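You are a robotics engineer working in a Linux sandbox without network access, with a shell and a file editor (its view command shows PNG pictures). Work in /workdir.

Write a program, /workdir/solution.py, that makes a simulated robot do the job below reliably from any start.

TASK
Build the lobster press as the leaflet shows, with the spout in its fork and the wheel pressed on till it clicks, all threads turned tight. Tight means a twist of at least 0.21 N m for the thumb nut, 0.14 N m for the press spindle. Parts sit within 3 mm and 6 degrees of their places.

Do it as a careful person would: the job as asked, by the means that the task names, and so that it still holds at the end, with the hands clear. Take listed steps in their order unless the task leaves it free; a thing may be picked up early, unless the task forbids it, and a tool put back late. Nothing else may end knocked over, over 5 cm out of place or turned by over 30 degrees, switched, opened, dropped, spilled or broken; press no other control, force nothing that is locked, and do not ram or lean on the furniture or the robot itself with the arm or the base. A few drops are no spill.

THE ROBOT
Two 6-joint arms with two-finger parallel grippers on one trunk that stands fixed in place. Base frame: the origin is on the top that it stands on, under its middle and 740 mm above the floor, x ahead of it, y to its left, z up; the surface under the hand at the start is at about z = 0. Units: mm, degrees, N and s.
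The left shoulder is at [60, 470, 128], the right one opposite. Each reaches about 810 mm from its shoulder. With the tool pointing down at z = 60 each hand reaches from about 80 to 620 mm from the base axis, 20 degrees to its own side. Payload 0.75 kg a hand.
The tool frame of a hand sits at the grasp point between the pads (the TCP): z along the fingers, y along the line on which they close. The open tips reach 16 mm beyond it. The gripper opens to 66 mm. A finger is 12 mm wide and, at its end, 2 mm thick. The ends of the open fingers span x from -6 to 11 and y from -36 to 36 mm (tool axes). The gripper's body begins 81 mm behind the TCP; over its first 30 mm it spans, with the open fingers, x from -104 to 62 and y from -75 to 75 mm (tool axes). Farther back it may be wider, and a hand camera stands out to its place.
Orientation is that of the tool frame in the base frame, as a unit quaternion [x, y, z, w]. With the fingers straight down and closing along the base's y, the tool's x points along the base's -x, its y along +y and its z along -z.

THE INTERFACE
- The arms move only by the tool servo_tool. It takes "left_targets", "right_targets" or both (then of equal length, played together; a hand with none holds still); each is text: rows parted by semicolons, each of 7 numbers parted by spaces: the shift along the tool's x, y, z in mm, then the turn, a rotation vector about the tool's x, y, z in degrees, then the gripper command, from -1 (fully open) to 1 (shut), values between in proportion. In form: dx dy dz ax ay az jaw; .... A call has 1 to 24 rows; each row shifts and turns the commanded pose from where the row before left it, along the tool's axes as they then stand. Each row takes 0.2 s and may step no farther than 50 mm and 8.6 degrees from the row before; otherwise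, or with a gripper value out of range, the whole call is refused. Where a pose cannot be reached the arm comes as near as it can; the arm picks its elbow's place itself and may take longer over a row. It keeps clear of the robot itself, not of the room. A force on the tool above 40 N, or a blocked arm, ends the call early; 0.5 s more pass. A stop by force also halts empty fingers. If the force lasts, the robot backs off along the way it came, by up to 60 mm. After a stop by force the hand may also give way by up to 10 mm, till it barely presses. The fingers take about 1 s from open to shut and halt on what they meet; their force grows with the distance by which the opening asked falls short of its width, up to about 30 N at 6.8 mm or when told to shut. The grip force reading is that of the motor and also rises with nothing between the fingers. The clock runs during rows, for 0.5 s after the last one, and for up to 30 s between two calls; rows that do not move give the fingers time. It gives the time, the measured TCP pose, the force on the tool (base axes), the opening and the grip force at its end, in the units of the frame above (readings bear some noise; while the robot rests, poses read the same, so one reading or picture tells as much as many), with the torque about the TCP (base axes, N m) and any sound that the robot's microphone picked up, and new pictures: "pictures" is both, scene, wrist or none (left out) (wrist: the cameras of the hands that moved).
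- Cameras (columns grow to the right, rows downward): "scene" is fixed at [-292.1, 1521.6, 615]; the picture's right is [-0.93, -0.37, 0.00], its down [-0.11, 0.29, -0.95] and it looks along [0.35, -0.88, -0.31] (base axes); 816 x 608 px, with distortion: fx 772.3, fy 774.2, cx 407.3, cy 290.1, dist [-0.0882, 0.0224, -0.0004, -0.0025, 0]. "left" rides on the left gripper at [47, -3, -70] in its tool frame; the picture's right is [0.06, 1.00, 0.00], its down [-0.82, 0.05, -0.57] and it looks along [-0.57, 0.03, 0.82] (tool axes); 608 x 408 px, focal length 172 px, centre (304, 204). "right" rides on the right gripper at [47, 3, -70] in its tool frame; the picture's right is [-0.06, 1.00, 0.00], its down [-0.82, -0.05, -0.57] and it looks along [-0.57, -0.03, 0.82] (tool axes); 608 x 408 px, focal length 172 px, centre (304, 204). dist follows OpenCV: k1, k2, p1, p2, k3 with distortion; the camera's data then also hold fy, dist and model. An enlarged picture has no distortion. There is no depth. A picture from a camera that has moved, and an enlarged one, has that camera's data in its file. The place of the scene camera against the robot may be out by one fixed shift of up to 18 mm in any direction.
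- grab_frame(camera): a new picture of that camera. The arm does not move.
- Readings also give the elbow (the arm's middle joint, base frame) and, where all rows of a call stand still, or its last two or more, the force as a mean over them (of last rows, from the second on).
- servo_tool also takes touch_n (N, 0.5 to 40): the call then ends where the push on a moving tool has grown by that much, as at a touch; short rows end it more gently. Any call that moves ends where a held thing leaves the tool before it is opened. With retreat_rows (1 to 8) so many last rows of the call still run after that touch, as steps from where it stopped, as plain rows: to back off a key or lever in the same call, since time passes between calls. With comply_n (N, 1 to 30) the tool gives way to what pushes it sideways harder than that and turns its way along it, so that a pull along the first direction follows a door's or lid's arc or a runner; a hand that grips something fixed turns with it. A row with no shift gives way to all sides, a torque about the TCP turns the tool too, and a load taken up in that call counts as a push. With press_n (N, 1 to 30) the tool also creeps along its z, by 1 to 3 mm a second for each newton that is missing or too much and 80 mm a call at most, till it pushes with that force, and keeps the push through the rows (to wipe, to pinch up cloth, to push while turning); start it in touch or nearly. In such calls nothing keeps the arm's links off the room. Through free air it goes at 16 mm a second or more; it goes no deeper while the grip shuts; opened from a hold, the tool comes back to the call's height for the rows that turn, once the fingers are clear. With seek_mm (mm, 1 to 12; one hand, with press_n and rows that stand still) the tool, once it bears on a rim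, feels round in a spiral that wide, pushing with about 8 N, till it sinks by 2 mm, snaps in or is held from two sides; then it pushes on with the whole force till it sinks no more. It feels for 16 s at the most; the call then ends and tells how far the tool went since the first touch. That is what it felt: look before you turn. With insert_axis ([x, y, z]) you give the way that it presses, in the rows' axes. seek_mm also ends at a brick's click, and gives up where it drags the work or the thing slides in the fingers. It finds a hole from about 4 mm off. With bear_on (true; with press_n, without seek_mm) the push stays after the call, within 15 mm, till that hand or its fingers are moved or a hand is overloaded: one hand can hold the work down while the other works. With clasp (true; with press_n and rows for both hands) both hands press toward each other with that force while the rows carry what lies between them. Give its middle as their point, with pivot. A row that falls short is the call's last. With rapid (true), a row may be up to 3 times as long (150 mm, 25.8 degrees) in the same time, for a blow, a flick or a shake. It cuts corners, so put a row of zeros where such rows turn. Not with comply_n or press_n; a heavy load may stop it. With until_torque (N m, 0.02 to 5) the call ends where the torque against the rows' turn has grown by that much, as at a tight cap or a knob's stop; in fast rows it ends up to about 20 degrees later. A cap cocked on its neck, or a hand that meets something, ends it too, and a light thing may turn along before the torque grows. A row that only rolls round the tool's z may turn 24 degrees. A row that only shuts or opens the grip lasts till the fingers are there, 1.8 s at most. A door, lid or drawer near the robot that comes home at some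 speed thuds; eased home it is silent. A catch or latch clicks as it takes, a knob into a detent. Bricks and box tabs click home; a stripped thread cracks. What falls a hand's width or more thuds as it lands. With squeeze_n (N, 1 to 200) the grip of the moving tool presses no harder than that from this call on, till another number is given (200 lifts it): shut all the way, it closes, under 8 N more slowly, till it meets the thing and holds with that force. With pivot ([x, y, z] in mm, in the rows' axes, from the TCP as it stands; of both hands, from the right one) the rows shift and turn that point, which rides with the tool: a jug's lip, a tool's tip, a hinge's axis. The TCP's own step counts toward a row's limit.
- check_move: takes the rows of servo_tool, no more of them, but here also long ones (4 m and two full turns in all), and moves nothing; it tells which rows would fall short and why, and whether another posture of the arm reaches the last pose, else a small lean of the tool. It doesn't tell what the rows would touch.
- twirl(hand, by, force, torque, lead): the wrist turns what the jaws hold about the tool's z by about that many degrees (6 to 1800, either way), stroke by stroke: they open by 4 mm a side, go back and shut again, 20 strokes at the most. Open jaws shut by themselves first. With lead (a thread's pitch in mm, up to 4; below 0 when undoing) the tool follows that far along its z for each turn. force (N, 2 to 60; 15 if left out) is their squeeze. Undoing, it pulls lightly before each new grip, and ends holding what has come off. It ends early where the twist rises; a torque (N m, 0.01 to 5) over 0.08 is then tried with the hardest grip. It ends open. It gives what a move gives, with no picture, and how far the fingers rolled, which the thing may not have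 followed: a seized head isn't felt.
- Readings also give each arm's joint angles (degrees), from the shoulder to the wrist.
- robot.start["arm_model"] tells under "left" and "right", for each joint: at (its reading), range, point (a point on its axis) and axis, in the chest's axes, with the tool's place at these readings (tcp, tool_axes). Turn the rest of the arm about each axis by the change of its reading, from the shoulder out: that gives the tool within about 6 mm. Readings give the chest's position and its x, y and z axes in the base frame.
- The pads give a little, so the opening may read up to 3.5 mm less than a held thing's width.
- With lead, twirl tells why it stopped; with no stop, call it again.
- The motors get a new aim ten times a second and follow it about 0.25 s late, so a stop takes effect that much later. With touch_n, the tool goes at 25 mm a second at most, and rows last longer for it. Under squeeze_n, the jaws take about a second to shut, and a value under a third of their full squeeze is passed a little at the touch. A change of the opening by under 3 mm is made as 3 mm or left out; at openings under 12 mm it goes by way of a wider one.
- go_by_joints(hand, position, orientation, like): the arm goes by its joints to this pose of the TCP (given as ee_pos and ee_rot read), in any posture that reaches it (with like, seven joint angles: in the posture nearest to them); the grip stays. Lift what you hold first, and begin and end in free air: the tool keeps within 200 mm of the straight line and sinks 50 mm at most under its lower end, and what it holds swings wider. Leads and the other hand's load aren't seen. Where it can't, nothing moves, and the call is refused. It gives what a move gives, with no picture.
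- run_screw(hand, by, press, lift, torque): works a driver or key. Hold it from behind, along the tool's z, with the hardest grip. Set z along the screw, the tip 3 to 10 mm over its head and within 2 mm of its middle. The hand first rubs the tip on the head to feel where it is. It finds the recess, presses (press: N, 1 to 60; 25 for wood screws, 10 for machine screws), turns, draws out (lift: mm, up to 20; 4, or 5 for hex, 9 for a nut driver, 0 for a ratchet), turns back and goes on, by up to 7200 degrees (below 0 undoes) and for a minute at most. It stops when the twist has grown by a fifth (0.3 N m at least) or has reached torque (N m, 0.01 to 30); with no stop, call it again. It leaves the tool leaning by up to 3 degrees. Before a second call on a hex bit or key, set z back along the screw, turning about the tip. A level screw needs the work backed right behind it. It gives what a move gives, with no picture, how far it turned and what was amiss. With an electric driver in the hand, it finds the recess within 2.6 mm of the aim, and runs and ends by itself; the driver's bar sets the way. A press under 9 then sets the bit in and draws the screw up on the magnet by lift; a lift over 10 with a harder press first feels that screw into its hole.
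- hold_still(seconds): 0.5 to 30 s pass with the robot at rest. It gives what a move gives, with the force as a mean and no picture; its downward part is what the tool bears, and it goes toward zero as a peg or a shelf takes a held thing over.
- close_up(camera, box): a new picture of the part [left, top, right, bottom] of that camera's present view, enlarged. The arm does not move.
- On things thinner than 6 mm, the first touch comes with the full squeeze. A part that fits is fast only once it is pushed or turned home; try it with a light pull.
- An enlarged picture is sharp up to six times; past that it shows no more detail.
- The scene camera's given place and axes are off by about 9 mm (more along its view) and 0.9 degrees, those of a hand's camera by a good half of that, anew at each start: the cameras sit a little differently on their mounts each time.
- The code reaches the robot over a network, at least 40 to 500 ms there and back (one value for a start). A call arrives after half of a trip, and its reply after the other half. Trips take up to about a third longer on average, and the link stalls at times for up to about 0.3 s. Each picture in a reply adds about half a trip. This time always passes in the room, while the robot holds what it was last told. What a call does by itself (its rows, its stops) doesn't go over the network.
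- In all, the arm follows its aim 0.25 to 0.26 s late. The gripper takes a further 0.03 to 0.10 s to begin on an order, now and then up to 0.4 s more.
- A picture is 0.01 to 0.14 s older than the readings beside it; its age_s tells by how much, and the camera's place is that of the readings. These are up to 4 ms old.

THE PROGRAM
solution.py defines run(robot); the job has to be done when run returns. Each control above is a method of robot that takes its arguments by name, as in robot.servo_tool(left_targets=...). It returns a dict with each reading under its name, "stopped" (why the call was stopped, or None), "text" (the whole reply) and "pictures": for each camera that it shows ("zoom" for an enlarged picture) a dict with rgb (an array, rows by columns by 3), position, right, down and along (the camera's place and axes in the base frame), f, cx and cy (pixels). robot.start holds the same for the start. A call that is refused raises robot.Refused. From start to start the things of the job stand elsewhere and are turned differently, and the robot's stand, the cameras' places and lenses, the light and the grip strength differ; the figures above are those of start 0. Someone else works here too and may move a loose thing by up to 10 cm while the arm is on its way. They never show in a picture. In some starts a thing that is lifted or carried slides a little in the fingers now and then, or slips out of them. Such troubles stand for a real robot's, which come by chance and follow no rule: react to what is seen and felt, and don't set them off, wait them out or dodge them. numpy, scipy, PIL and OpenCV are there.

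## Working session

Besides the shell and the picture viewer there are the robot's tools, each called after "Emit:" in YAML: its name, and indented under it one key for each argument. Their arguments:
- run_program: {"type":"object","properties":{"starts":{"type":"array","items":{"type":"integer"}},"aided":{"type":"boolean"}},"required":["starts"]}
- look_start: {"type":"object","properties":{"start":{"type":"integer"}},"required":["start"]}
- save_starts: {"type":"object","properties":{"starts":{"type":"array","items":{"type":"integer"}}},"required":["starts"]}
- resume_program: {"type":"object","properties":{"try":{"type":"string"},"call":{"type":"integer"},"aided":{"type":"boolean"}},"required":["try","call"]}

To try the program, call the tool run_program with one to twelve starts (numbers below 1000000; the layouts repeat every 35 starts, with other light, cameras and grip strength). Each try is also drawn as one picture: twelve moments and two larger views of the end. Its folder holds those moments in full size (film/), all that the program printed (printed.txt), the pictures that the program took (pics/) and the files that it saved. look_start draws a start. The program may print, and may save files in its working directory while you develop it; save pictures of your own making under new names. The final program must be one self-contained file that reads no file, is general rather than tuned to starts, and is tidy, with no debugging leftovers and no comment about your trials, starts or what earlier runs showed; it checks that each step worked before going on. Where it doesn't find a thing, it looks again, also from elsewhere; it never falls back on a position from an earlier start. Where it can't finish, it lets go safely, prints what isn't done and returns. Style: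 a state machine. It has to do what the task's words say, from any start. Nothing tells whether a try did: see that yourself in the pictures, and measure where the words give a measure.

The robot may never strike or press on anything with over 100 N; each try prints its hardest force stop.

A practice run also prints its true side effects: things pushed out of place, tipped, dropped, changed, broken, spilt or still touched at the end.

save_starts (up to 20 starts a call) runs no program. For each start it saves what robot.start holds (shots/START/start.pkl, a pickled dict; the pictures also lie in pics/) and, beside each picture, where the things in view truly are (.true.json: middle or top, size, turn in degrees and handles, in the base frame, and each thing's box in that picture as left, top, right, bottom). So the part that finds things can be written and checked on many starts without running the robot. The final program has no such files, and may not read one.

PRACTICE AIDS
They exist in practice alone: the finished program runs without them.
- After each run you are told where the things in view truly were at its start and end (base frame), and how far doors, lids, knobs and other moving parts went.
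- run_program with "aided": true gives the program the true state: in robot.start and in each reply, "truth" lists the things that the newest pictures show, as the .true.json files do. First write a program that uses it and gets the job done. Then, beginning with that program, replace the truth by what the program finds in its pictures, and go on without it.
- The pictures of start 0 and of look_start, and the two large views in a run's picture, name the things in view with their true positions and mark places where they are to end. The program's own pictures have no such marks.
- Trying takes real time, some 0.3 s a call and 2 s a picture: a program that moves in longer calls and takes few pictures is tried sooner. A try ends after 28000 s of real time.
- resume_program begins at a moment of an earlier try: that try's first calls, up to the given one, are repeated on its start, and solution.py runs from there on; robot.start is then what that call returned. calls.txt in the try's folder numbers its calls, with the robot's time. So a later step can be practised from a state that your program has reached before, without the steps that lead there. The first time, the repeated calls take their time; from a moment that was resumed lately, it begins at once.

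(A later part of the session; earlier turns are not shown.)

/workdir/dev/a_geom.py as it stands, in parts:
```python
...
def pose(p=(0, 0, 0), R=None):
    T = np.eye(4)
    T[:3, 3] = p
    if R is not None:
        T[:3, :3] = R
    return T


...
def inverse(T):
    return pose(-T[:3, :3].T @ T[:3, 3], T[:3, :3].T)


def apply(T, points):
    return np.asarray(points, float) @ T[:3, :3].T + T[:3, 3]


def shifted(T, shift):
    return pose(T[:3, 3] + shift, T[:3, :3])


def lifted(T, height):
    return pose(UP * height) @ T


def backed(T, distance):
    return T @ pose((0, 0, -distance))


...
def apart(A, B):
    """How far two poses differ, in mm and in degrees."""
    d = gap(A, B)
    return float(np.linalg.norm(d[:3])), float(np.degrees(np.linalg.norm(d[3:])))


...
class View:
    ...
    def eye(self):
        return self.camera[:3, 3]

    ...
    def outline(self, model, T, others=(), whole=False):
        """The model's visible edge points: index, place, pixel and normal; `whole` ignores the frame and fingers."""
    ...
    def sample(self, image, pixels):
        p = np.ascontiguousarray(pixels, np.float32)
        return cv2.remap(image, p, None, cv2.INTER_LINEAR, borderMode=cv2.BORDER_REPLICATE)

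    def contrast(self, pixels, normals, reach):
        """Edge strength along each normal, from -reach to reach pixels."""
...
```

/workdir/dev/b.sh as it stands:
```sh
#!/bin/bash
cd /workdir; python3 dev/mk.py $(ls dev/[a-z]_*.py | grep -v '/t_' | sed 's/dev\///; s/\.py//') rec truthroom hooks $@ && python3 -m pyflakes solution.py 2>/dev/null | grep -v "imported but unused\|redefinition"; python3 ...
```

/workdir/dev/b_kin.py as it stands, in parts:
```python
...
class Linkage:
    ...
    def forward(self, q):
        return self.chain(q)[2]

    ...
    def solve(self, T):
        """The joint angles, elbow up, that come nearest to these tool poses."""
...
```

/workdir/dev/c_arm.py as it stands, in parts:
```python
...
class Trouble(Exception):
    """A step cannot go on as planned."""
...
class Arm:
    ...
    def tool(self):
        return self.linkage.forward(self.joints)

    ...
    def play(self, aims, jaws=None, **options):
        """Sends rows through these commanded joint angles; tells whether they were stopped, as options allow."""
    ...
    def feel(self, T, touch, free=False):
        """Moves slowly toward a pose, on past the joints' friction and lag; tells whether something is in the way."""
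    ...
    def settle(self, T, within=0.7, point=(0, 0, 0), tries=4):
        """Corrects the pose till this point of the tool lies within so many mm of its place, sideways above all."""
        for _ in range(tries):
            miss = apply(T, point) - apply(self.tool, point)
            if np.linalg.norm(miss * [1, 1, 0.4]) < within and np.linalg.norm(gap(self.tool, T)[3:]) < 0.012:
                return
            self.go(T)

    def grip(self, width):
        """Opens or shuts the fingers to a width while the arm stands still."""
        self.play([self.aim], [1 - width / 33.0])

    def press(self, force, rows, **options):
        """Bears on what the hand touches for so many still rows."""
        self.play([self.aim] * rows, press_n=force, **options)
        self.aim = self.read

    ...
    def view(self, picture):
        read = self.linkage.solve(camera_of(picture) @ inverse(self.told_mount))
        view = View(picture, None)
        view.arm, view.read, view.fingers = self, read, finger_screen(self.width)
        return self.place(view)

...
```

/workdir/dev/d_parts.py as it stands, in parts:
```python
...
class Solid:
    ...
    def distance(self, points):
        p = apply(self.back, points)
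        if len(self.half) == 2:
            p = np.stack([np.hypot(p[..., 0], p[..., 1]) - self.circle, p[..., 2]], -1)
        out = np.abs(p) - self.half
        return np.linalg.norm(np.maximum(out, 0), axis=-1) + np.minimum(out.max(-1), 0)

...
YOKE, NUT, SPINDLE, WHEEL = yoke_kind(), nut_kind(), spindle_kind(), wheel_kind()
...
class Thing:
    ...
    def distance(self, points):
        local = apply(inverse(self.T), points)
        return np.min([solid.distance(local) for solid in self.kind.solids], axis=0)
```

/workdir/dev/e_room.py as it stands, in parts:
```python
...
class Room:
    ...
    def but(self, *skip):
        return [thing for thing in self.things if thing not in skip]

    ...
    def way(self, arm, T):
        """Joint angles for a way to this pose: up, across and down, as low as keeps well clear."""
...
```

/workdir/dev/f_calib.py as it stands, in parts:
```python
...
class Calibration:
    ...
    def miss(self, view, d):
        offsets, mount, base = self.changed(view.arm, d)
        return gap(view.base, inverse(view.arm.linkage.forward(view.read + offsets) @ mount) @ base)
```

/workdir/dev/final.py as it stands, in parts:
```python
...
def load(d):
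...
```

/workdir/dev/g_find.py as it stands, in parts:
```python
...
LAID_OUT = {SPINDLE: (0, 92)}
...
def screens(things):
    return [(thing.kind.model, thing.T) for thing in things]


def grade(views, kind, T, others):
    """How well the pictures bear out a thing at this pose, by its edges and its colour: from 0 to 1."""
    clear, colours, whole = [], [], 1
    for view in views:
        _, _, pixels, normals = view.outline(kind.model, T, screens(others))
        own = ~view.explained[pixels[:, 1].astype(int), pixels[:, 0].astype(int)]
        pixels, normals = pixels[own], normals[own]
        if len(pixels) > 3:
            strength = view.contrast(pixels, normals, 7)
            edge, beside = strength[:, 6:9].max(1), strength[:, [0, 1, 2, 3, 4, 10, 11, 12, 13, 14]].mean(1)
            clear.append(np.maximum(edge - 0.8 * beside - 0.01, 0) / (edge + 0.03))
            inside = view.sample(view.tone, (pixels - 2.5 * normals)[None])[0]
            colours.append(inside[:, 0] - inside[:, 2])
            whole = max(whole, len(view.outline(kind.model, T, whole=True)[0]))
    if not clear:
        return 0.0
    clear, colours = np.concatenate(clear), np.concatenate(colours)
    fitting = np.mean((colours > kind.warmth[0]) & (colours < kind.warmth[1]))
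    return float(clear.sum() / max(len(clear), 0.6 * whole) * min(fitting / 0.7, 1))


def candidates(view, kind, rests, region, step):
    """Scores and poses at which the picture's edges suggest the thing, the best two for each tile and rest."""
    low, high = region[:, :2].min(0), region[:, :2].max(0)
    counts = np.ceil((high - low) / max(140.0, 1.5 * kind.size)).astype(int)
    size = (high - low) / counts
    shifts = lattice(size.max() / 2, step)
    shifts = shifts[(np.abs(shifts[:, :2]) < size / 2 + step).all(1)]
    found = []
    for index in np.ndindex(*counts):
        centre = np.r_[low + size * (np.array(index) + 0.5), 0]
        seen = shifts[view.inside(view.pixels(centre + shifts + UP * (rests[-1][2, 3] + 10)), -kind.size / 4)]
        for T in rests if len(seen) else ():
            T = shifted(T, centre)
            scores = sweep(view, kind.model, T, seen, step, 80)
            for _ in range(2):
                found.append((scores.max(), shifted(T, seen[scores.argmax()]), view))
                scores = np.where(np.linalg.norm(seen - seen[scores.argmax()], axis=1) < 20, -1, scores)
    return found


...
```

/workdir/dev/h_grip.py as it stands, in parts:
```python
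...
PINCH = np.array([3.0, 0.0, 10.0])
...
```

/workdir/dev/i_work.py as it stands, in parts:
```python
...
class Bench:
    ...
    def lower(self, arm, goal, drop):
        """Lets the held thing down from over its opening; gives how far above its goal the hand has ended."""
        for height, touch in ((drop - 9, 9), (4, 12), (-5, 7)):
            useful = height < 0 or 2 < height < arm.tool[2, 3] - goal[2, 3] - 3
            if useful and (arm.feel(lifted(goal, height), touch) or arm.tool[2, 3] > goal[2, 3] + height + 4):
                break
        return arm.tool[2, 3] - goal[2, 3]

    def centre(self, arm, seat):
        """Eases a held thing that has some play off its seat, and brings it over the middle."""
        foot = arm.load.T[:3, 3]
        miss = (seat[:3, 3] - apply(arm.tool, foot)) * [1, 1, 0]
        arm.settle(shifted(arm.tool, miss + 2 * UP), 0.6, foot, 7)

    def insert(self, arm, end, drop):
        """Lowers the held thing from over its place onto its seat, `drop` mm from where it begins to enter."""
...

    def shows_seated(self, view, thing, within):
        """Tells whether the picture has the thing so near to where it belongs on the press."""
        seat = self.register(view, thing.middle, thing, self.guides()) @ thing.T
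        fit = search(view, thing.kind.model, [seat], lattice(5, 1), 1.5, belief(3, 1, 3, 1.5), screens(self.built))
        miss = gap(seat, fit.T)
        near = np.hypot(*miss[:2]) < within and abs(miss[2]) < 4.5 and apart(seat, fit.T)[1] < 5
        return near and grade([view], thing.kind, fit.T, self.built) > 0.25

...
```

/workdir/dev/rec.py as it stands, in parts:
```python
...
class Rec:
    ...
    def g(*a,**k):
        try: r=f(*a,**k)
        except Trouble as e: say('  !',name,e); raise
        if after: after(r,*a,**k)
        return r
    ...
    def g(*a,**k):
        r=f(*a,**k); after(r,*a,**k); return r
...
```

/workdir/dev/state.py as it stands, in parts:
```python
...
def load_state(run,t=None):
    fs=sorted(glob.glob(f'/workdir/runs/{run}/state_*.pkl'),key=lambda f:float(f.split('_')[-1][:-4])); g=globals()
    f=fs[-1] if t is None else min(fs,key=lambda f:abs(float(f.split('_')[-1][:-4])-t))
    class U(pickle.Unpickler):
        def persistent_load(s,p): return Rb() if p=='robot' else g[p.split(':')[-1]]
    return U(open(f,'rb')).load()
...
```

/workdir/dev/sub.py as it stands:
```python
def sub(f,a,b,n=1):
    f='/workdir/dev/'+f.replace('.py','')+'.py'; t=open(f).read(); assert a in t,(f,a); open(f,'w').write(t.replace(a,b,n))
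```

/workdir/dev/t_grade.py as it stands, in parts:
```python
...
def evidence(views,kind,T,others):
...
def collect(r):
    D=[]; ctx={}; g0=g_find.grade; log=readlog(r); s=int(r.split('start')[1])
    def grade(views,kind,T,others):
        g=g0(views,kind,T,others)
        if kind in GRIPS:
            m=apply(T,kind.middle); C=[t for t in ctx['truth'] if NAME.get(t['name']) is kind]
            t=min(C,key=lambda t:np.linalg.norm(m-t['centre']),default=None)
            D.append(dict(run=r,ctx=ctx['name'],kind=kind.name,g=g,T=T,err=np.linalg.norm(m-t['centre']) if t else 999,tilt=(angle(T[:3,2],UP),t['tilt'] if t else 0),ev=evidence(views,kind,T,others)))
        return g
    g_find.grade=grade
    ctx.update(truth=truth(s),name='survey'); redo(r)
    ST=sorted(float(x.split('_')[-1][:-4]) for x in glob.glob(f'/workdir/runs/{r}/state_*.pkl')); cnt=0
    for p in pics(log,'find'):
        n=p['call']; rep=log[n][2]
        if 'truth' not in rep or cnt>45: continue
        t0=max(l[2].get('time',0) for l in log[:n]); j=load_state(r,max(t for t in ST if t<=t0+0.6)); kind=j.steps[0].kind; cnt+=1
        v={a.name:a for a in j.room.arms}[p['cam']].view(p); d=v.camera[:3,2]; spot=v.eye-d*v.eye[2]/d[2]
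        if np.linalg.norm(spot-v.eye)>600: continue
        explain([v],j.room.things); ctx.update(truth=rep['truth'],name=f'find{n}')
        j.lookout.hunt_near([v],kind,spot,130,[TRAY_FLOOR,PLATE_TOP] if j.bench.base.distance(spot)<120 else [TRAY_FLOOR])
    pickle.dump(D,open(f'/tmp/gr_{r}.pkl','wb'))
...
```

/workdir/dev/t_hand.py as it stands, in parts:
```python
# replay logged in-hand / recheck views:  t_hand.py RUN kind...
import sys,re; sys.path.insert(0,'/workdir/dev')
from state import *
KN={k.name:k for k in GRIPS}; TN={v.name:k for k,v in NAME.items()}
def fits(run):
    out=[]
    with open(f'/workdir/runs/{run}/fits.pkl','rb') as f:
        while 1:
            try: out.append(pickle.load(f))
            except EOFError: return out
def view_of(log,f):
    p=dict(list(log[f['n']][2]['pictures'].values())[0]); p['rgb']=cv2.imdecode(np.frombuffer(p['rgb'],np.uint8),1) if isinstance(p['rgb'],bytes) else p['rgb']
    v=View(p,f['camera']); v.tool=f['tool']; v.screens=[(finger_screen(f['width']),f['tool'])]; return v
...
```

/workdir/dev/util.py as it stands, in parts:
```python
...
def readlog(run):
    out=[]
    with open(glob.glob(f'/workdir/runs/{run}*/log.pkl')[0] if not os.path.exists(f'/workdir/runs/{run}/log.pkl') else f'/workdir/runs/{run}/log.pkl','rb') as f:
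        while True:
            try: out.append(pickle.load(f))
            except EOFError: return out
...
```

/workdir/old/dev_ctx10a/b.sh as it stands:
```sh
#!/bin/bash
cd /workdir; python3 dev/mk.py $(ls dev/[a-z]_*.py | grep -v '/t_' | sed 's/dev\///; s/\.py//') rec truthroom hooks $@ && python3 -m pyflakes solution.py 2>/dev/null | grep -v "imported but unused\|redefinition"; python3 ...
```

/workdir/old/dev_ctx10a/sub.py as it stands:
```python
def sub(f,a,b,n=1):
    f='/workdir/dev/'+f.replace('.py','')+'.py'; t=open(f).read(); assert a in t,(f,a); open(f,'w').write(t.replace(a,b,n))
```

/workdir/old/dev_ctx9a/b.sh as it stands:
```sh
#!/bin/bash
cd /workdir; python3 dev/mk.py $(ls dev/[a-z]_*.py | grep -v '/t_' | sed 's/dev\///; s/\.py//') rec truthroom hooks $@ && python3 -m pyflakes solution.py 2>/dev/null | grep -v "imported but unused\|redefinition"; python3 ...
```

```bash
cd /workdir; python3 - <<'EOF'
import sys,re; sys.path.insert(0,'/workdir/dev')
from sub import sub
s=open('/workdir/dev/g_find.py').read()
a=s.index('def grade('); b=s.index('def candidates(')
s=s[:a]+'''def evidence(view, kind, T, others):
    """For each edge point of a thing that is in view: how clearly it shows, how clearly the edges do that run the
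    least clear way, whether the colour beside it fits, and whether it is on the thing's main body."""
    _, points, pixels, normals = view.outline(kind.model, T, screens(others))
    own = ~view.explained[pixels[:, 1].astype(int), pixels[:, 0].astype(int)]
    if own.sum() < 4:
        return np.zeros((0, 4))
    points, pixels, normals = apply(inverse(T), points[own]), pixels[own], normals[own]
    strength = view.contrast(pixels, normals, 7)
    edge, beside = strength[:, 6:9].max(1), strength[:, [0, 1, 2, 3, 4, 10, 11, 12, 13, 14]].mean(1)
    clear = np.maximum(edge - 0.8 * beside - 0.01, 0) / (edge + 0.03)
    by_way = np.linalg.solve(normals.T @ normals + 1e-6 * np.eye(2), (normals.T * clear) @ normals)
    inside = view.sample(view.tone, (pixels - 2.5 * normals)[None])[0]
    warmth = inside[:, 0] - inside[:, 2]
    return np.c_[clear, np.full(len(clear), np.linalg.eigvals(by_way).real.min()),
                 (warmth > kind.warmth[0]) & (warmth < kind.warmth[1]),
                 np.argmin([np.abs(solid.distance(points)) for solid in kind.solids], axis=0) == 0]


def grade(views, kind, T, others):
    """How well the pictures bear out a thing at this pose, by its edges and its colour: from 0 to 1."""
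    clear, weakest, fitting, main = np.vstack([evidence(view, kind, T, others) for view in views]).T
    if not clear.any():
        return 0.0
    whole = max(len(view.outline(kind.model, T, whole=True)[0]) for view in views)
    body = clear @ main / main.sum() if main.sum() > 5 and kind in LAID_OUT else 1.0
    showing = min(clear.mean(), weakest.mean() / 0.7, body / 0.55)
    return float(showing * min(len(clear) / (0.6 * whole + 1), 1) * min(fitting.mean() / 0.7, 1))


'''+s[b:]
open('/workdir/dev/g_find.py','w').write(s)
EOF
cat dev/t_hand.py | cut -c1-200 | head -14
cat > dev/t_regrade.py <<'EOF'
import sys,re; sys.path.insert(0,'/workdir/dev')
from t_hand import *
src=open('/workdir/old/dev_ctx10a/g_find.py').read(); exec(src[src.index('def grade('):src.index('def candidates(')].replace('def grade','def grade0'))
R={}
for r in sum((runs(n) for n in sys.argv[1:]),[]):
    log=readlog(r); ST=[float(x.split('_')[-1][:-4]) for x in glob.glob(f'/workdir/runs/{r}/state_*.pkl')]
    for f in fits(r):
        if f['name'] not in('recheck','shows_seated'): continue
        n=f['n']; kind=KN[f['kind']]; t0=max(l[2].get('time',0) for l in log[:n]); j=load_state(r,max(t for t in ST if t<t0))
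        th=min((x for x in j.room.but(*j.bench.built) if x.kind is kind),key=lambda x:apart(x.T,f['T'])[0],default=None)
        others=j.room.but(th) if f['name']=='recheck' else j.bench.built; v=view_of(log,f)
        R.setdefault((f['name'],kind.name),[]).append((round(grade([v],kind,f['T'],others),2),round(grade0([v],kind,f['T'],others),2),r[2:3]+'_'+r[9:],n))
for k,v in R.items(): print(k,len(v),str(sorted(v)[:5]).replace("'",'').replace(',',''))
EOF
python3 dev/t_regrade.py 037 039
```

```text
# replay logged in-hand / recheck views:  t_hand.py RUN kind...
import sys,re; sys.path.insert(0,'/workdir/dev')
from state import *
KN={k.name:k for k in GRIPS}; TN={v.name:k for k,v in NAME.items()}
def fits(run):
    out=[]
    with open(f'/workdir/runs/{run}/fits.pkl','rb') as f:
        while 1:
            try: out.append(pickle.load(f))
            except EOFError: return out
def view_of(log,f):
    p=dict(list(log[f['n']][2]['pictures'].values())[0]); p['rgb']=cv2.imdecode(np.frombuffer(p['rgb'],np.uint8),1) if isinstance(p['rgb'],bytes) else p['rgb']
    v=View(p,f['camera']); v.tool=f['tool']; v.screens=[(finger_screen(f['width']),f['tool'])]; return v
def true(log,n,kind,T):
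('recheck', 'pot') 26 [(0.57 0.57 7_22 52) (0.59 0.59 9_31 51) (0.6 0.6 7_4 58) (0.6 0.6 9_24 52) (0.6 0.6 9_31 51)]
('shows_seated', 'pot') 31 [(0.55 0.55 7_22 81) (0.57 0.57 7_12 81) (0.57 0.57 7_20 77) (0.57 0.57 7_26 80) (0.58 0.58 7_2 119)]
('recheck', 'basket') 28 [(0.32 0.32 7_7 131) (0.36 0.36 7_7 150) (0.41 0.41 7_7 181) (0.42 0.42 7_7 165) (0.57 0.57 9_34 90)]
('shows_seated', 'basket') 28 [(0.68 0.68 7_4 191) (0.69 0.69 9_7 123) (0.7 0.7 7_20 133) (0.72 0.72 7_12 111) (0.72 0.72 9_30 130)]
('recheck', 'plunger') 23 [(0.41 0.41 7_10 138) (0.42 0.42 9_23 124) (0.44 0.44 9_24 118) (0.59 0.59 9_34 121) (0.61 0.61 9_24 118)]
('shows_seated', 'plunger') 22 [(0.53 0.53 7_2 190) (0.56 0.57 7_7 238) (0.59 0.59 9_34 156) (0.66 0.66 7_22 167) (0.67 0.67 7_2 188)]
('recheck', 'column') 48 [(0.57 0.57 7_2 249) (0.59 0.6 7_4 223) (0.63 0.63 7_2 274) (0.65 0.65 7_10 207) (0.67 0.67 7_9 203)]
('shows_seated', 'column') 40 [(0.65 0.65 7_10 241) (0.7 0.7 9_32 204) (0.75 0.75 7_2 303) (0.77 0.77 9_24 213) (0.77 0.77 9_7 266)]
('recheck', 'yoke') 65 [(0.43 0.43 9_7 268) (0.51 0.51 7_26 227) (0.51 0.51 7_26 229) (0.62 0.62 7_7 313) (0.63 0.63 7_7 311)]
('shows_seated', 'yoke') 22 [(0.24 0.24 9_24 244) (0.4 0.4 9_24 246) (0.6 0.6 9_14 286) (0.65 0.65 7_2 362) (0.65 0.65 7_7 858)]
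('recheck', 'nut') 81 [(0.3 0.3 7_4 448) (0.36 0.36 7_13 436) (0.38 0.38 7_13 438) (0.4 0.4 9_30 478) (0.47 0.47 7_10 441)]
('recheck', 'spindle') 36 [(0.06 0.07 9_23 687) (0.06 0.31 9_23 605) (0.17 0.32 9_23 512) (0.2 0.2 7_13 650) (0.2 0.22 9_23 563)]
('recheck', 'wheel') 21 [(0.55 0.55 7_7 1213) (0.61 0.61 7_9 727) (0.62 0.62 7_7 1215) (0.63 0.63 7_2 700) (0.64 0.64 7_13 752)]
```

```bash
cd /workdir; python3 - <<'EOF'
import sys,re; sys.path.insert(0,'/workdir/dev')
from sub import sub
sub('g_find',"if main.sum() > 5 and kind in LAID_OUT else 1.0","if main.sum() > 5 else 1.0")
sub('c_arm','''        self.torque = np.array(reply[name + "_wrist_torque"])
''','''        self.force, self.torque = np.array(reply[name + "_contact_force"]), np.array(reply[name + "_wrist_torque"])
''')
sub('c_arm','''                return True
        return False

    def let_go''','''                return True
        if "press_n" in options:
            self.aim = self.linkage.solve(backed(self.linkage.forward(self.read), -3))
        return False

    def let_go''')
sub('c_arm','''        self.play([self.aim] * rows, press_n=force, **options)
        self.aim = self.read
''','''        self.play([self.aim] * rows, press_n=force, **options)
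''')
sub('c_arm','''    def feel(self, T, touch, free=False):
        """Moves slowly toward a pose, on past the joints' friction and lag; tells whether something is in the way."""''',
'''    def feel(self, T, touch, free=False, most=np.inf):
        """Moves slowly toward a pose, on past the joints' friction and lag, but no further once it pushes with `most`;
        tells whether something is in the way."""''')
sub('c_arm','''            if stopped and np.linalg.norm(miss - short * way) > 8:
''','''            if -self.force @ way > most or (stopped and np.linalg.norm(miss - short * way) > 8):
''')
sub('i_work','''        for height, touch in ((drop - 9, 9), (4, 12), (-5, 7)):
            useful = height < 0 or 2 < height < arm.tool[2, 3] - goal[2, 3] - 3
            if useful and (arm.feel(lifted(goal, height), touch) or arm.tool[2, 3] > goal[2, 3] + height + 4):
                break
''','''        stages, most = ((drop - 9, 9), (4, 12), (-5, 7)), np.inf
        if arm.load.thing.kind is NUT:
            stages, most = ((-10, 8),), 5
        for height, touch in stages:
            if height < 0 or 2 < height < arm.tool[2, 3] - goal[2, 3] - 3:
                if arm.feel(lifted(goal, height), touch, most=most) or arm.tool[2, 3] > goal[2, 3] + height + 4:
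                    break
''')
sub('i_work','''        left = self.lower(arm, goal, drop)
        if left > min(4.0, 0.3 * drop):
''','''        left, slack = self.lower(arm, goal, drop), min(4.0, 0.3 * drop)
        if left > slack:
''')
sub('i_work','''            if np.linalg.norm(found) > 9:
                raise Trouble(f"the {kind.name} has slid off its place")
            left = self.lower(arm, shifted(goal, found), drop)
''','''            left = self.lower(arm, shifted(goal, found), drop) if np.linalg.norm(found) < 9 else np.inf
''')
sub('i_work','''            left = hold.thing.T[2, 3] - seat[2, 3] if hold.thing.tilt < 5 else np.inf
        if left > min(4.5, 0.75 * drop):
            raise Trouble(f"the {kind.name} does not go down onto its seat")
''','''            miss = hold.thing.T[:3, 3] - seat[:3, 3]
            left = miss[2] if hold.thing.tilt < 5 and np.hypot(*miss[:2]) < 7 else np.inf
        if not -7.5 < left < slack + 0.7:
            raise Trouble(f"the {kind.name} does not come to rest on its seat")
''')
sub('i_work','''            raise Trouble(f"the {arm.load.thing.kind.name} does not click")
''','''            raise Trouble(f"the {arm.load.thing.kind.name} does not click")
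''')
sub('i_work','''                arm.press(force, 8)
''','''                arm.press(force, 8)
        arm.press(1, 6)
''')
sub('j_screw','''        """Moves the hand round the axis to a heading, with the part if it is shut; tells whether it was stopped."""
        shut = self.arm.jaw == 1
''','''        """Moves the hand round the axis to a heading, with the part if it is shut, and bearing on it till the thread
        has caught; tells whether it was stopped."""
        shut = self.arm.jaw == 1
        if shut and self.turned < 200:
            options["press_n"] = 3
''')
sub('j_screw','''        self.arm.settle(self.pose(heading), 1.0, PINCH, 3)
        self.arm.grip(0)
        if not grips.fits(self.arm.width):
            raise Trouble(f"the fingers missed the {name}")
        self.centre()
''','''        for _ in range(2):
            self.arm.settle(self.pose(heading), 1.0, PINCH, 3)
            self.arm.grip(0)
            if grips.fits(self.arm.width):
                return self.centre()
            self.arm.grip(grips.opening)
        raise Trouble(f"the fingers missed the {name}")
''')
sub('k_job','''            return self.carry if self.plan.direct and self.plan.end is not None and arm.load.mishaps < 3 else self.set_down
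''','''            hopeful = self.plan.direct and self.plan.end is not None and arm.load.mishaps < 3
            return self.carry if hopeful else self.set_down
''')
EOF
grep -n "def backed" -A4 dev/a_geom.py; python3 dev/t_regrade.py 037 039 | cut -c1-120; grep -h "lower left" runs/03[79]*/dev.txt | awk '{print $4}' | sort -n | head -8 | tr '\n' ' '; python3 dev/t_find.py redo 037_start20; python3 dev/t_find.py redo 039_start23
```

```text
59:def backed(T, distance):
60-    return T @ pose((0, 0, -distance))
61-
62-
63-def pivoted(T, point, R):
('recheck', 'pot') 26 [(0.57 0.57 7_22 52) (0.59 0.59 9_31 51) (0.6 0.6 7_4 58) (0.6 0.6 9_24 52) (0.6 0.6 9_31 51)]
('shows_seated', 'pot') 31 [(0.55 0.55 7_22 81) (0.57 0.57 7_12 81) (0.57 0.57 7_20 77) (0.57 0.57 7_26 80) (0.58 0.58 7
('recheck', 'basket') 28 [(0.32 0.32 7_7 131) (0.36 0.36 7_7 150) (0.41 0.41 7_7 181) (0.42 0.42 7_7 165) (0.57 0.57 9_3
('shows_seated', 'basket') 28 [(0.68 0.68 7_4 191) (0.69 0.69 9_7 123) (0.7 0.7 7_20 133) (0.72 0.72 7_12 111) (0.72 0.7
('recheck', 'plunger') 23 [(0.41 0.41 7_10 138) (0.42 0.42 9_23 124) (0.44 0.44 9_24 118) (0.59 0.59 9_34 121) (0.61 0.6
('shows_seated', 'plunger') 22 [(0.53 0.53 7_2 190) (0.56 0.57 7_7 238) (0.59 0.59 9_34 156) (0.66 0.66 7_22 167) (0.67 
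('recheck', 'column') 48 [(0.57 0.57 7_2 249) (0.59 0.6 7_4 223) (0.63 0.63 7_2 274) (0.65 0.65 7_10 207) (0.67 0.67 7_9
('shows_seated', 'column') 40 [(0.65 0.65 7_10 241) (0.7 0.7 9_32 204) (0.75 0.75 7_2 303) (0.77 0.77 9_24 213) (0.77 0.
('recheck', 'yoke') 65 [(0.43 0.43 9_7 268) (0.51 0.51 7_26 227) (0.51 0.51 7_26 229) (0.62 0.62 7_7 313) (0.63 0.63 7_7
('shows_seated', 'yoke') 22 [(0.24 0.24 9_24 244) (0.4 0.4 9_24 246) (0.6 0.6 9_14 286) (0.65 0.65 7_2 362) (0.65 0.65 7
('recheck', 'nut') 81 [(0.3 0.3 7_4 448) (0.36 0.36 7_13 436) (0.38 0.38 7_13 438) (0.4 0.4 9_30 478) (0.47 0.47 7_10 44
('recheck', 'spindle') 36 [(0.06 0.07 9_23 687) (0.06 0.31 9_23 605) (0.17 0.32 9_23 512) (0.2 0.2 7_13 650) (0.2 0.22 9
('recheck', 'wheel') 21 [(0.55 0.55 7_7 1213) (0.61 0.61 7_9 727) (0.62 0.62 7_7 1215) (0.63 0.63 7_2 700) (0.64 0.64 7_
-5.5 -5.4 -4.8 -4.7 -4.2 -3.8 -3.8 -3.7 20 30s 15 col 75/10 | col 73/10 | yok 68/0 | nut 62/2 | nut 52/0 | spi 49/28 | pot 0/58 BAD(([296., 399.,  31.]), 0) | whe 0/62 BAD(([407., 288.,  16.]), 1) | plu 0/70 BAD(([424., 406.,  24.]), 0) | bas 14/54 BAD(([298., 263.,  43.]), 1)
23 30s 15 col 70/4 | col 67/4 | yok 69/34(([ 215., -102.,   17.]), 3) | nut 63/0 | nut 47/0 | spi 38/20 ? | pot 55/10 | whe 61/33(([283., 270.,  19.]), 2) | plu 60/18 | bas 54/15
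```

```bash
cd /workdir
dev/b.sh x1; (timeout 500 python3 dev/fake.py 19 > /tmp/f1.txt 2>&1 &) ; timeout 500 python3 dev/fake.py 3 0.02 > /tmp/f7.txt 2>&1; sleep 5; tail -5 /tmp/f1.txt| cut -c1-200; tail -8 /tmp/f7.txt | cut -c1-200; cp -r dev old/dev_ctx10b
```

```text
!! TROUBLE #258 carry: the nut does not come to rest on its seat
!! TROUBLE #268 carry: the nut does not come to rest on its seat
!! TROUBLE #279 carry: the nut does not come to rest on its seat
!! TROUBLE #305 carry: the nut does not come to rest on its seat
!! TROUBLE #308 recover: a part slipped out of the right hand
!! TROUBLE #314 carry: the nut does not come to rest on its seat
!! TROUBLE #324 carry: the nut does not come to rest on its seat
```

```bash
cd /workdir; cat dev/fake.py | cut -c1-250
```

```text
"""kinematic stand-in robot with perfect eyes, for catching coding errors: python3 dev/fake.py START [fault rate]"""
import sys,os,pickle,numpy as np
from scipy.spatial.transform import Rotation as Ro
sys.path.insert(0,'/workdir/dev'); import a_geom as g, b_kin as bk
class Fake:
    class Refused(Exception): pass
    def __init__(s,n):
        s.start=pickle.load(open(f'/workdir/shots/{n}/start.pkl','rb')); s.t=0; s.st=dict(s.start); s.w=0
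        s.k={h:bk.Linkage(s.start['arm_model'][h],np.array([0,0,128.])) for h in('left','right')}; s.T={h:k.forward(k.first) for h,k in s.k.items()}
        cam=lambda p:g.pose(p['position'],np.column_stack([p['right'],p['down'],p['along']]))
        s.m={h:g.inverse(s.T[h])@cam(s.start['pictures'][h]) for h in s.k}; s.q={h:k.first for h,k in s.k.items()}
    def servo_tool(s,**k):
        for h in s.k:
            if h+'_targets' in k:
                rows=k[h+'_targets'].split(';'); assert len(rows)<=24
                for r in rows:
                    v=np.array(r.split(),float); assert np.linalg.norm(v[:3])<=50 and (np.linalg.norm(v[3:6])<=8.6 or (abs(v[3:5]).max()<1e-9 and abs(v[5])<=24)) and abs(v[6])<=1,v
                    s.T[h]=s.T[h]@g.pose(v[:3],g.turn(np.radians(v[3:6]))); s.t+=.2; a=s.k[h].solve(s.T[h]); P=np.radians([0.14, 0.66, 0.44, 0.18, 0.2, 0.24]); s.q[h]=np.clip(s.q[h],a-P,a+P)
                T=s.k[h].forward(s.q[h]); j=np.zeros(7); j[s.k[h].JOINTS]=np.degrees(s.q[h]*s.k[h].signs)
                tq=[0,0,0.4*(s.job.screwing is not None and s.job.screwing.left()<0.01)]
                s.st.update({h+'_ee_pos':T[:3,3],h+'_ee_rot':Ro.from_matrix(T[:3,:3]).as_quat(),h+'_joint angles':j,h+'_gripper_width':max(33*(1-v[6]),S.GRIPS[s.job.steps[0].kind].width if s.job.steps else 0),h+'_wrist_torque':tq})
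        s.t+=.75; slip=np.random.rand()<RATE and any(a.load for a in s.job.room.arms)
        return dict(s.st,time=s.t,stopped="the held thing left the tool" if slip else None,text="heard: snap" if k.get('press_n',0)>15 else "",pictures={})
    def pic(s,h):
        C=s.k[h].forward(s.q[h])@s.m[h]; return dict(s.start['pictures'][h],position=C[:3,3],right=C[:3,0],down=C[:3,1],along=C[:3,2])
    def grab_frame(s,camera): s.t+=.5; return dict(pictures={camera:s.pic(camera)})
    def close_up(s,camera,box): s.t+=.5; return dict(pictures={"zoom":s.pic(camera)})
if __name__=='__main__':
    n=int(sys.argv[1]); RATE=float(sys.argv[2]) if len(sys.argv)>2 else 0; np.random.seed(n)
    os.makedirs(f'/tmp/fake{n}',exist_ok=True); os.chdir(f'/tmp/fake{n}'); sys.path.insert(0,'/workdir'); import solution as S
    world=S.true_things(n); fk=Fake(n); B=[t for t in world if t.kind is S.BASE][0]
    S.search=lambda view,model,poses,*a,**k: S.Fit(poses[len(poses)//2],np.ones(200),np.zeros((6,6)),np.zeros(6)); S.grade=lambda *a:.6
    S.refine=lambda views,model,T,*a,**k: S.Fit(T,np.ones(200),np.zeros((6,6)),np.zeros(6)); S.handle_first=lambda v,T,s:T
    def add(c,v,*a): c.base.T=B.T; v.base=S.inverse(v.camera)@B.T; v.share=.9; c.views.append(v)
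    S.Calibration.add=add; S.Calibration.polish=lambda c:None; S.Calibration.find_mount=lambda *a:None; S.overlay=lambda *a:None; S.checkpoint=lambda *a:None; S.explain=lambda *a:None
    def hunt(views,kind,rests,region,others,prior):
        return [(.6,S.Thing(kind,t.T)) for t in world if t.kind is kind and not any(o.kind is kind and S.apart(o.T,t.T)[0]<20 for o in others) and not any(o is t for o in used)]
    used=[]; S.hunt=hunt; ji=S.Job.__init__
    def init(j,r): fk.job=j; ji(j,r)
    S.Job.__init__=init; chk=S.Job.check
    def check(j):
        k=j.thing.kind; r=chk(j); used.append(min((t for t in world if t.kind is k and t not in used),key=lambda t:-min([S.apart(o.T,t.T)[0] for o in j.room.but(*j.bench.built) if o.kind is k] or [0]))); return r
    check.__name__='check'; S.Job.check=check
    S.run(fk); print(open('dev.txt').read() if '-v' in sys.argv else ''.join(l for l in open('dev.txt') if l[:2] in ('!!','EN') or 'Trace' in l or 'Error' in l or 'File' in l))
```

```bash
cd /workdir; python3 - <<'EOF'
s=open('/workdir/dev/fake.py').read()
s=s.replace("                T=s.k[h].forward(s.q[h]); j=","""                A=[a for a in s.job.room.arms if a.name==h][0]; s.st[h+'_contact_force']=[0,0,0]
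                if A.load and A.load.thing.kind is S.NUT and 'touch_n' in k and 150<(z:=(s.k[h].forward(s.q[h])@A.load.T)[2,3])<177: s.q[h]=s.k[h].solve(g.lifted(s.k[h].forward(s.q[h]),177-z)); s.st[h+'_contact_force']=[0,0,8]
                T=s.k[h].forward(s.q[h]); j=""")
open('/workdir/dev/fake.py','w').write(s)
EOF
(timeout 500 python3 dev/fake.py 19 > /tmp/f1.txt 2>&1 &) ; timeout 500 python3 dev/fake.py 3 0.02 > /tmp/f7.txt 2>&1; sleep 5; tail -5 /tmp/f1.txt| cut -c1-200; tail -8 /tmp/f7.txt | cut -c1-200
```

```text
The press is built.
END #477 t 982 cpu 16
```

```bash
cd /workdir; sleep 20; tail -5 /tmp/f1.txt| cut -c1-200; tail -3 /tmp/fake19/dev.txt | cut -c1-150; pgrep -f fake.py
```

```text
  #548 hunt spindle 0.60 [396. -65.  17.] t95 
  #548 hunt spindle 0.60 [396. -65.  17.] t95 
CHOOSE spindle #548 t 1002 cpu 43
11755
11757
```

```bash
cd /workdir; grep -v "hunt" /tmp/fake19/dev.txt | tail -22 | cut -c1-150; sed -n 111,190p dev/h_grip.py
```

```text
  #525 follow_press share 1.00/200 
CHOOSE spindle #525 t 969 cpu 39
FIND spindle #525 t 969 cpu 39
CHOOSE spindle #531 t 978 cpu 39
  route 10.5 right open 20 direct lean 5->90
TAKE spindle #531 t 978 cpu 43
  #533 recheck share 1.00/200 grade 0.60 
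!! TROUBLE #537 take: the fingers missed the spindle
RECOVER spindle #537 t 987 cpu 43
  #542 follow_press share 1.00/200 
CHOOSE spindle #542 t 994 cpu 43
FIND spindle #542 t 994 cpu 43
CHOOSE spindle #548 t 1002 cpu 43
  route 10.6 right open 20 direct lean 5->90
TAKE spindle #548 t 1002 cpu 48
  #550 recheck share 1.00/200 grade 0.60 
!! TROUBLE #554 take: the fingers missed the spindle
RECOVER spindle #554 t 1011 cpu 48
  #559 follow_press share 1.00/200 
CHOOSE spindle #559 t 1019 cpu 48
FIND spindle #559 t 1019 cpu 48
CHOOSE spindle #565 t 1027 cpu 48
    cost = arm.linkage.strain(joints).max(0) + arm.linkage.burden(joints[[0, 3]], thing.kind.weight).max(0)
    cost[np.abs(joints - joints[0]).max((0, 2)) > 1.3] = np.inf
    for T in room.mishaps:
        cost += 2.0 * (((flat[:, :3, :3] * T[:3, :3]).sum((1, 2)) > 2.85) & (np.abs(flat - T)[:, :2, 3].max(1) < 40))
    for stage, width, margin, weight in ((0, grips.opening, 0, 0.17), (0, grips.width, 0, 0.08),
                                         (1, grips.opening, 3, 0.25), (2, grips.opening, 6, 0.25)):
        able = np.flatnonzero(np.isfinite(cost))
        if len(able):
            gaps = room.gaps(arm, joints[stage, able], width, (thing, *room.arms)) - margin
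            crowding = weight * (np.maximum(1 - gaps / 10, 0) ** 2).sum(1) + 4 * np.maximum(1 - gaps.min(1), 0)
            cost[able] += np.where(gaps.min(1) > -1.3, crowding, np.inf)
    return cost.reshape(poses.shape[:-2])


def best_plan(room, thing, start, lift, ends, drop):
    """The best way to carry a thing from a pose to one of several others; its cost is infinite if there is none."""
    best = Plan(np.inf, None, None, None, None)
    for grips in (GRIPS[thing.kind], *SPARE_GRIPS[thing.kind]):
        held = grips.turns[None] @ grips.poses[:, None]
        goals = (np.array(ends)[:, None] @ grips.turns).reshape(-1, 4, 4)
        for arm in room.arms if best.cost > grips.costs.min() + 2 else ():
            taking = effort(room, arm, grips, start @ held, thing, lift)
            able = np.flatnonzero(grips.costs + taking.min(1) < best.cost)
            if len(able):
                leaving = effort(room, arm, grips, goals @ grips.poses[able, None], thing, drop + headroom(thing.kind))
                costs = grips.costs[able] + taking[able].min(1) + leaving.min(1)
                k = costs.argmin()
                turn_in = taking[able[k]].argmin()
                end = goals[leaving[k].argmin()] @ inverse(grips.turns[turn_in])
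                best = min(best, Plan(costs[k], arm, grips, held[able[k], turn_in], end), key=lambda plan: plan.cost)
    return best


def best_end(room, arm, ends, drop):
    """Of these poses for the thing in a hand, the one that is easiest to reach as it is held, if there is any."""
    hold = arm.load
    goals = (np.array(ends)[:, None] @ hold.grips.turns).reshape(-1, 4, 4)
    costs = effort(room, arm, hold.grips, goals @ inverse(hold.T), hold.thing, drop + headroom(hold.thing.kind))
    return goals[costs.argmin()] if np.isfinite(costs.min()) else None


def resting_places(room, thing):
    """Poses on the bare counter between the arms in which the thing may be put down: one list for each place."""
    rests = thing.kind.rests([90 if thing.kind is SPINDLE else 0])
    if thing.kind is POT:
        rests = [upright((0, 0, 0), yaw) @ rests[0] for yaw in range(0, 360, 45)]
    rests, places = rests[::max(len(rests) // 8, 1)], []
    for spot in box(range(150, 460, 20), range(-60, 160, 20), (0,)):
        poses = np.array([shifted(T, spot) for T in rests])
        skins = thing.kind.skin @ np.swapaxes(poses[:, :3, :3], 1, 2) + poses[:, None, :3, 3]
        free = np.min([other.distance(skins).min(1) for other in room.but(thing)], axis=0)
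        if free.max() > 18:
            reach = max(np.linalg.norm(spot - arm.linkage.shoulder * [1, 1, 0]) for arm in room.arms)
            places.append((reach - 2.5 * min(free.max(), 60) - 1.5 * min(spot[0], 230), spot, poses[free > 18]))
    chosen = []
    for _, spot, poses in sorted(places, key=lambda place: place[0]):
        if all(np.linalg.norm(np.subtract(spot, other)) > 35 for other, _ in chosen):
            chosen.append((spot, poses))
    return [poses for _, poses in chosen[:18]]


def route(room, thing, lift, seats, drop, detour):
    """The plan of a thing's next leg: to a seat, or to the counter if that saves more than `detour`."""
    best = best_plan(room, thing, thing.T, lift, seats, drop)
    for tried, poses in enumerate(resting_places(room, thing) if best.cost > detour + 1.5 else ()):
        if tried > 5 and best.cost < detour + 7:
            break
        first = best_plan(room, thing, thing.T, lift, poses, 0)
        if first.cost + detour < best.cost:
            first.cost = max(first.cost, best_plan(room, thing, first.end, 25, seats, drop).cost) + detour
            first.direct = False
            best = min(best, first, key=lambda plan: plan.cost)
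    return best
```

```bash
pkill -f fake.py; cd /workdir
```

```text
(no output)
```

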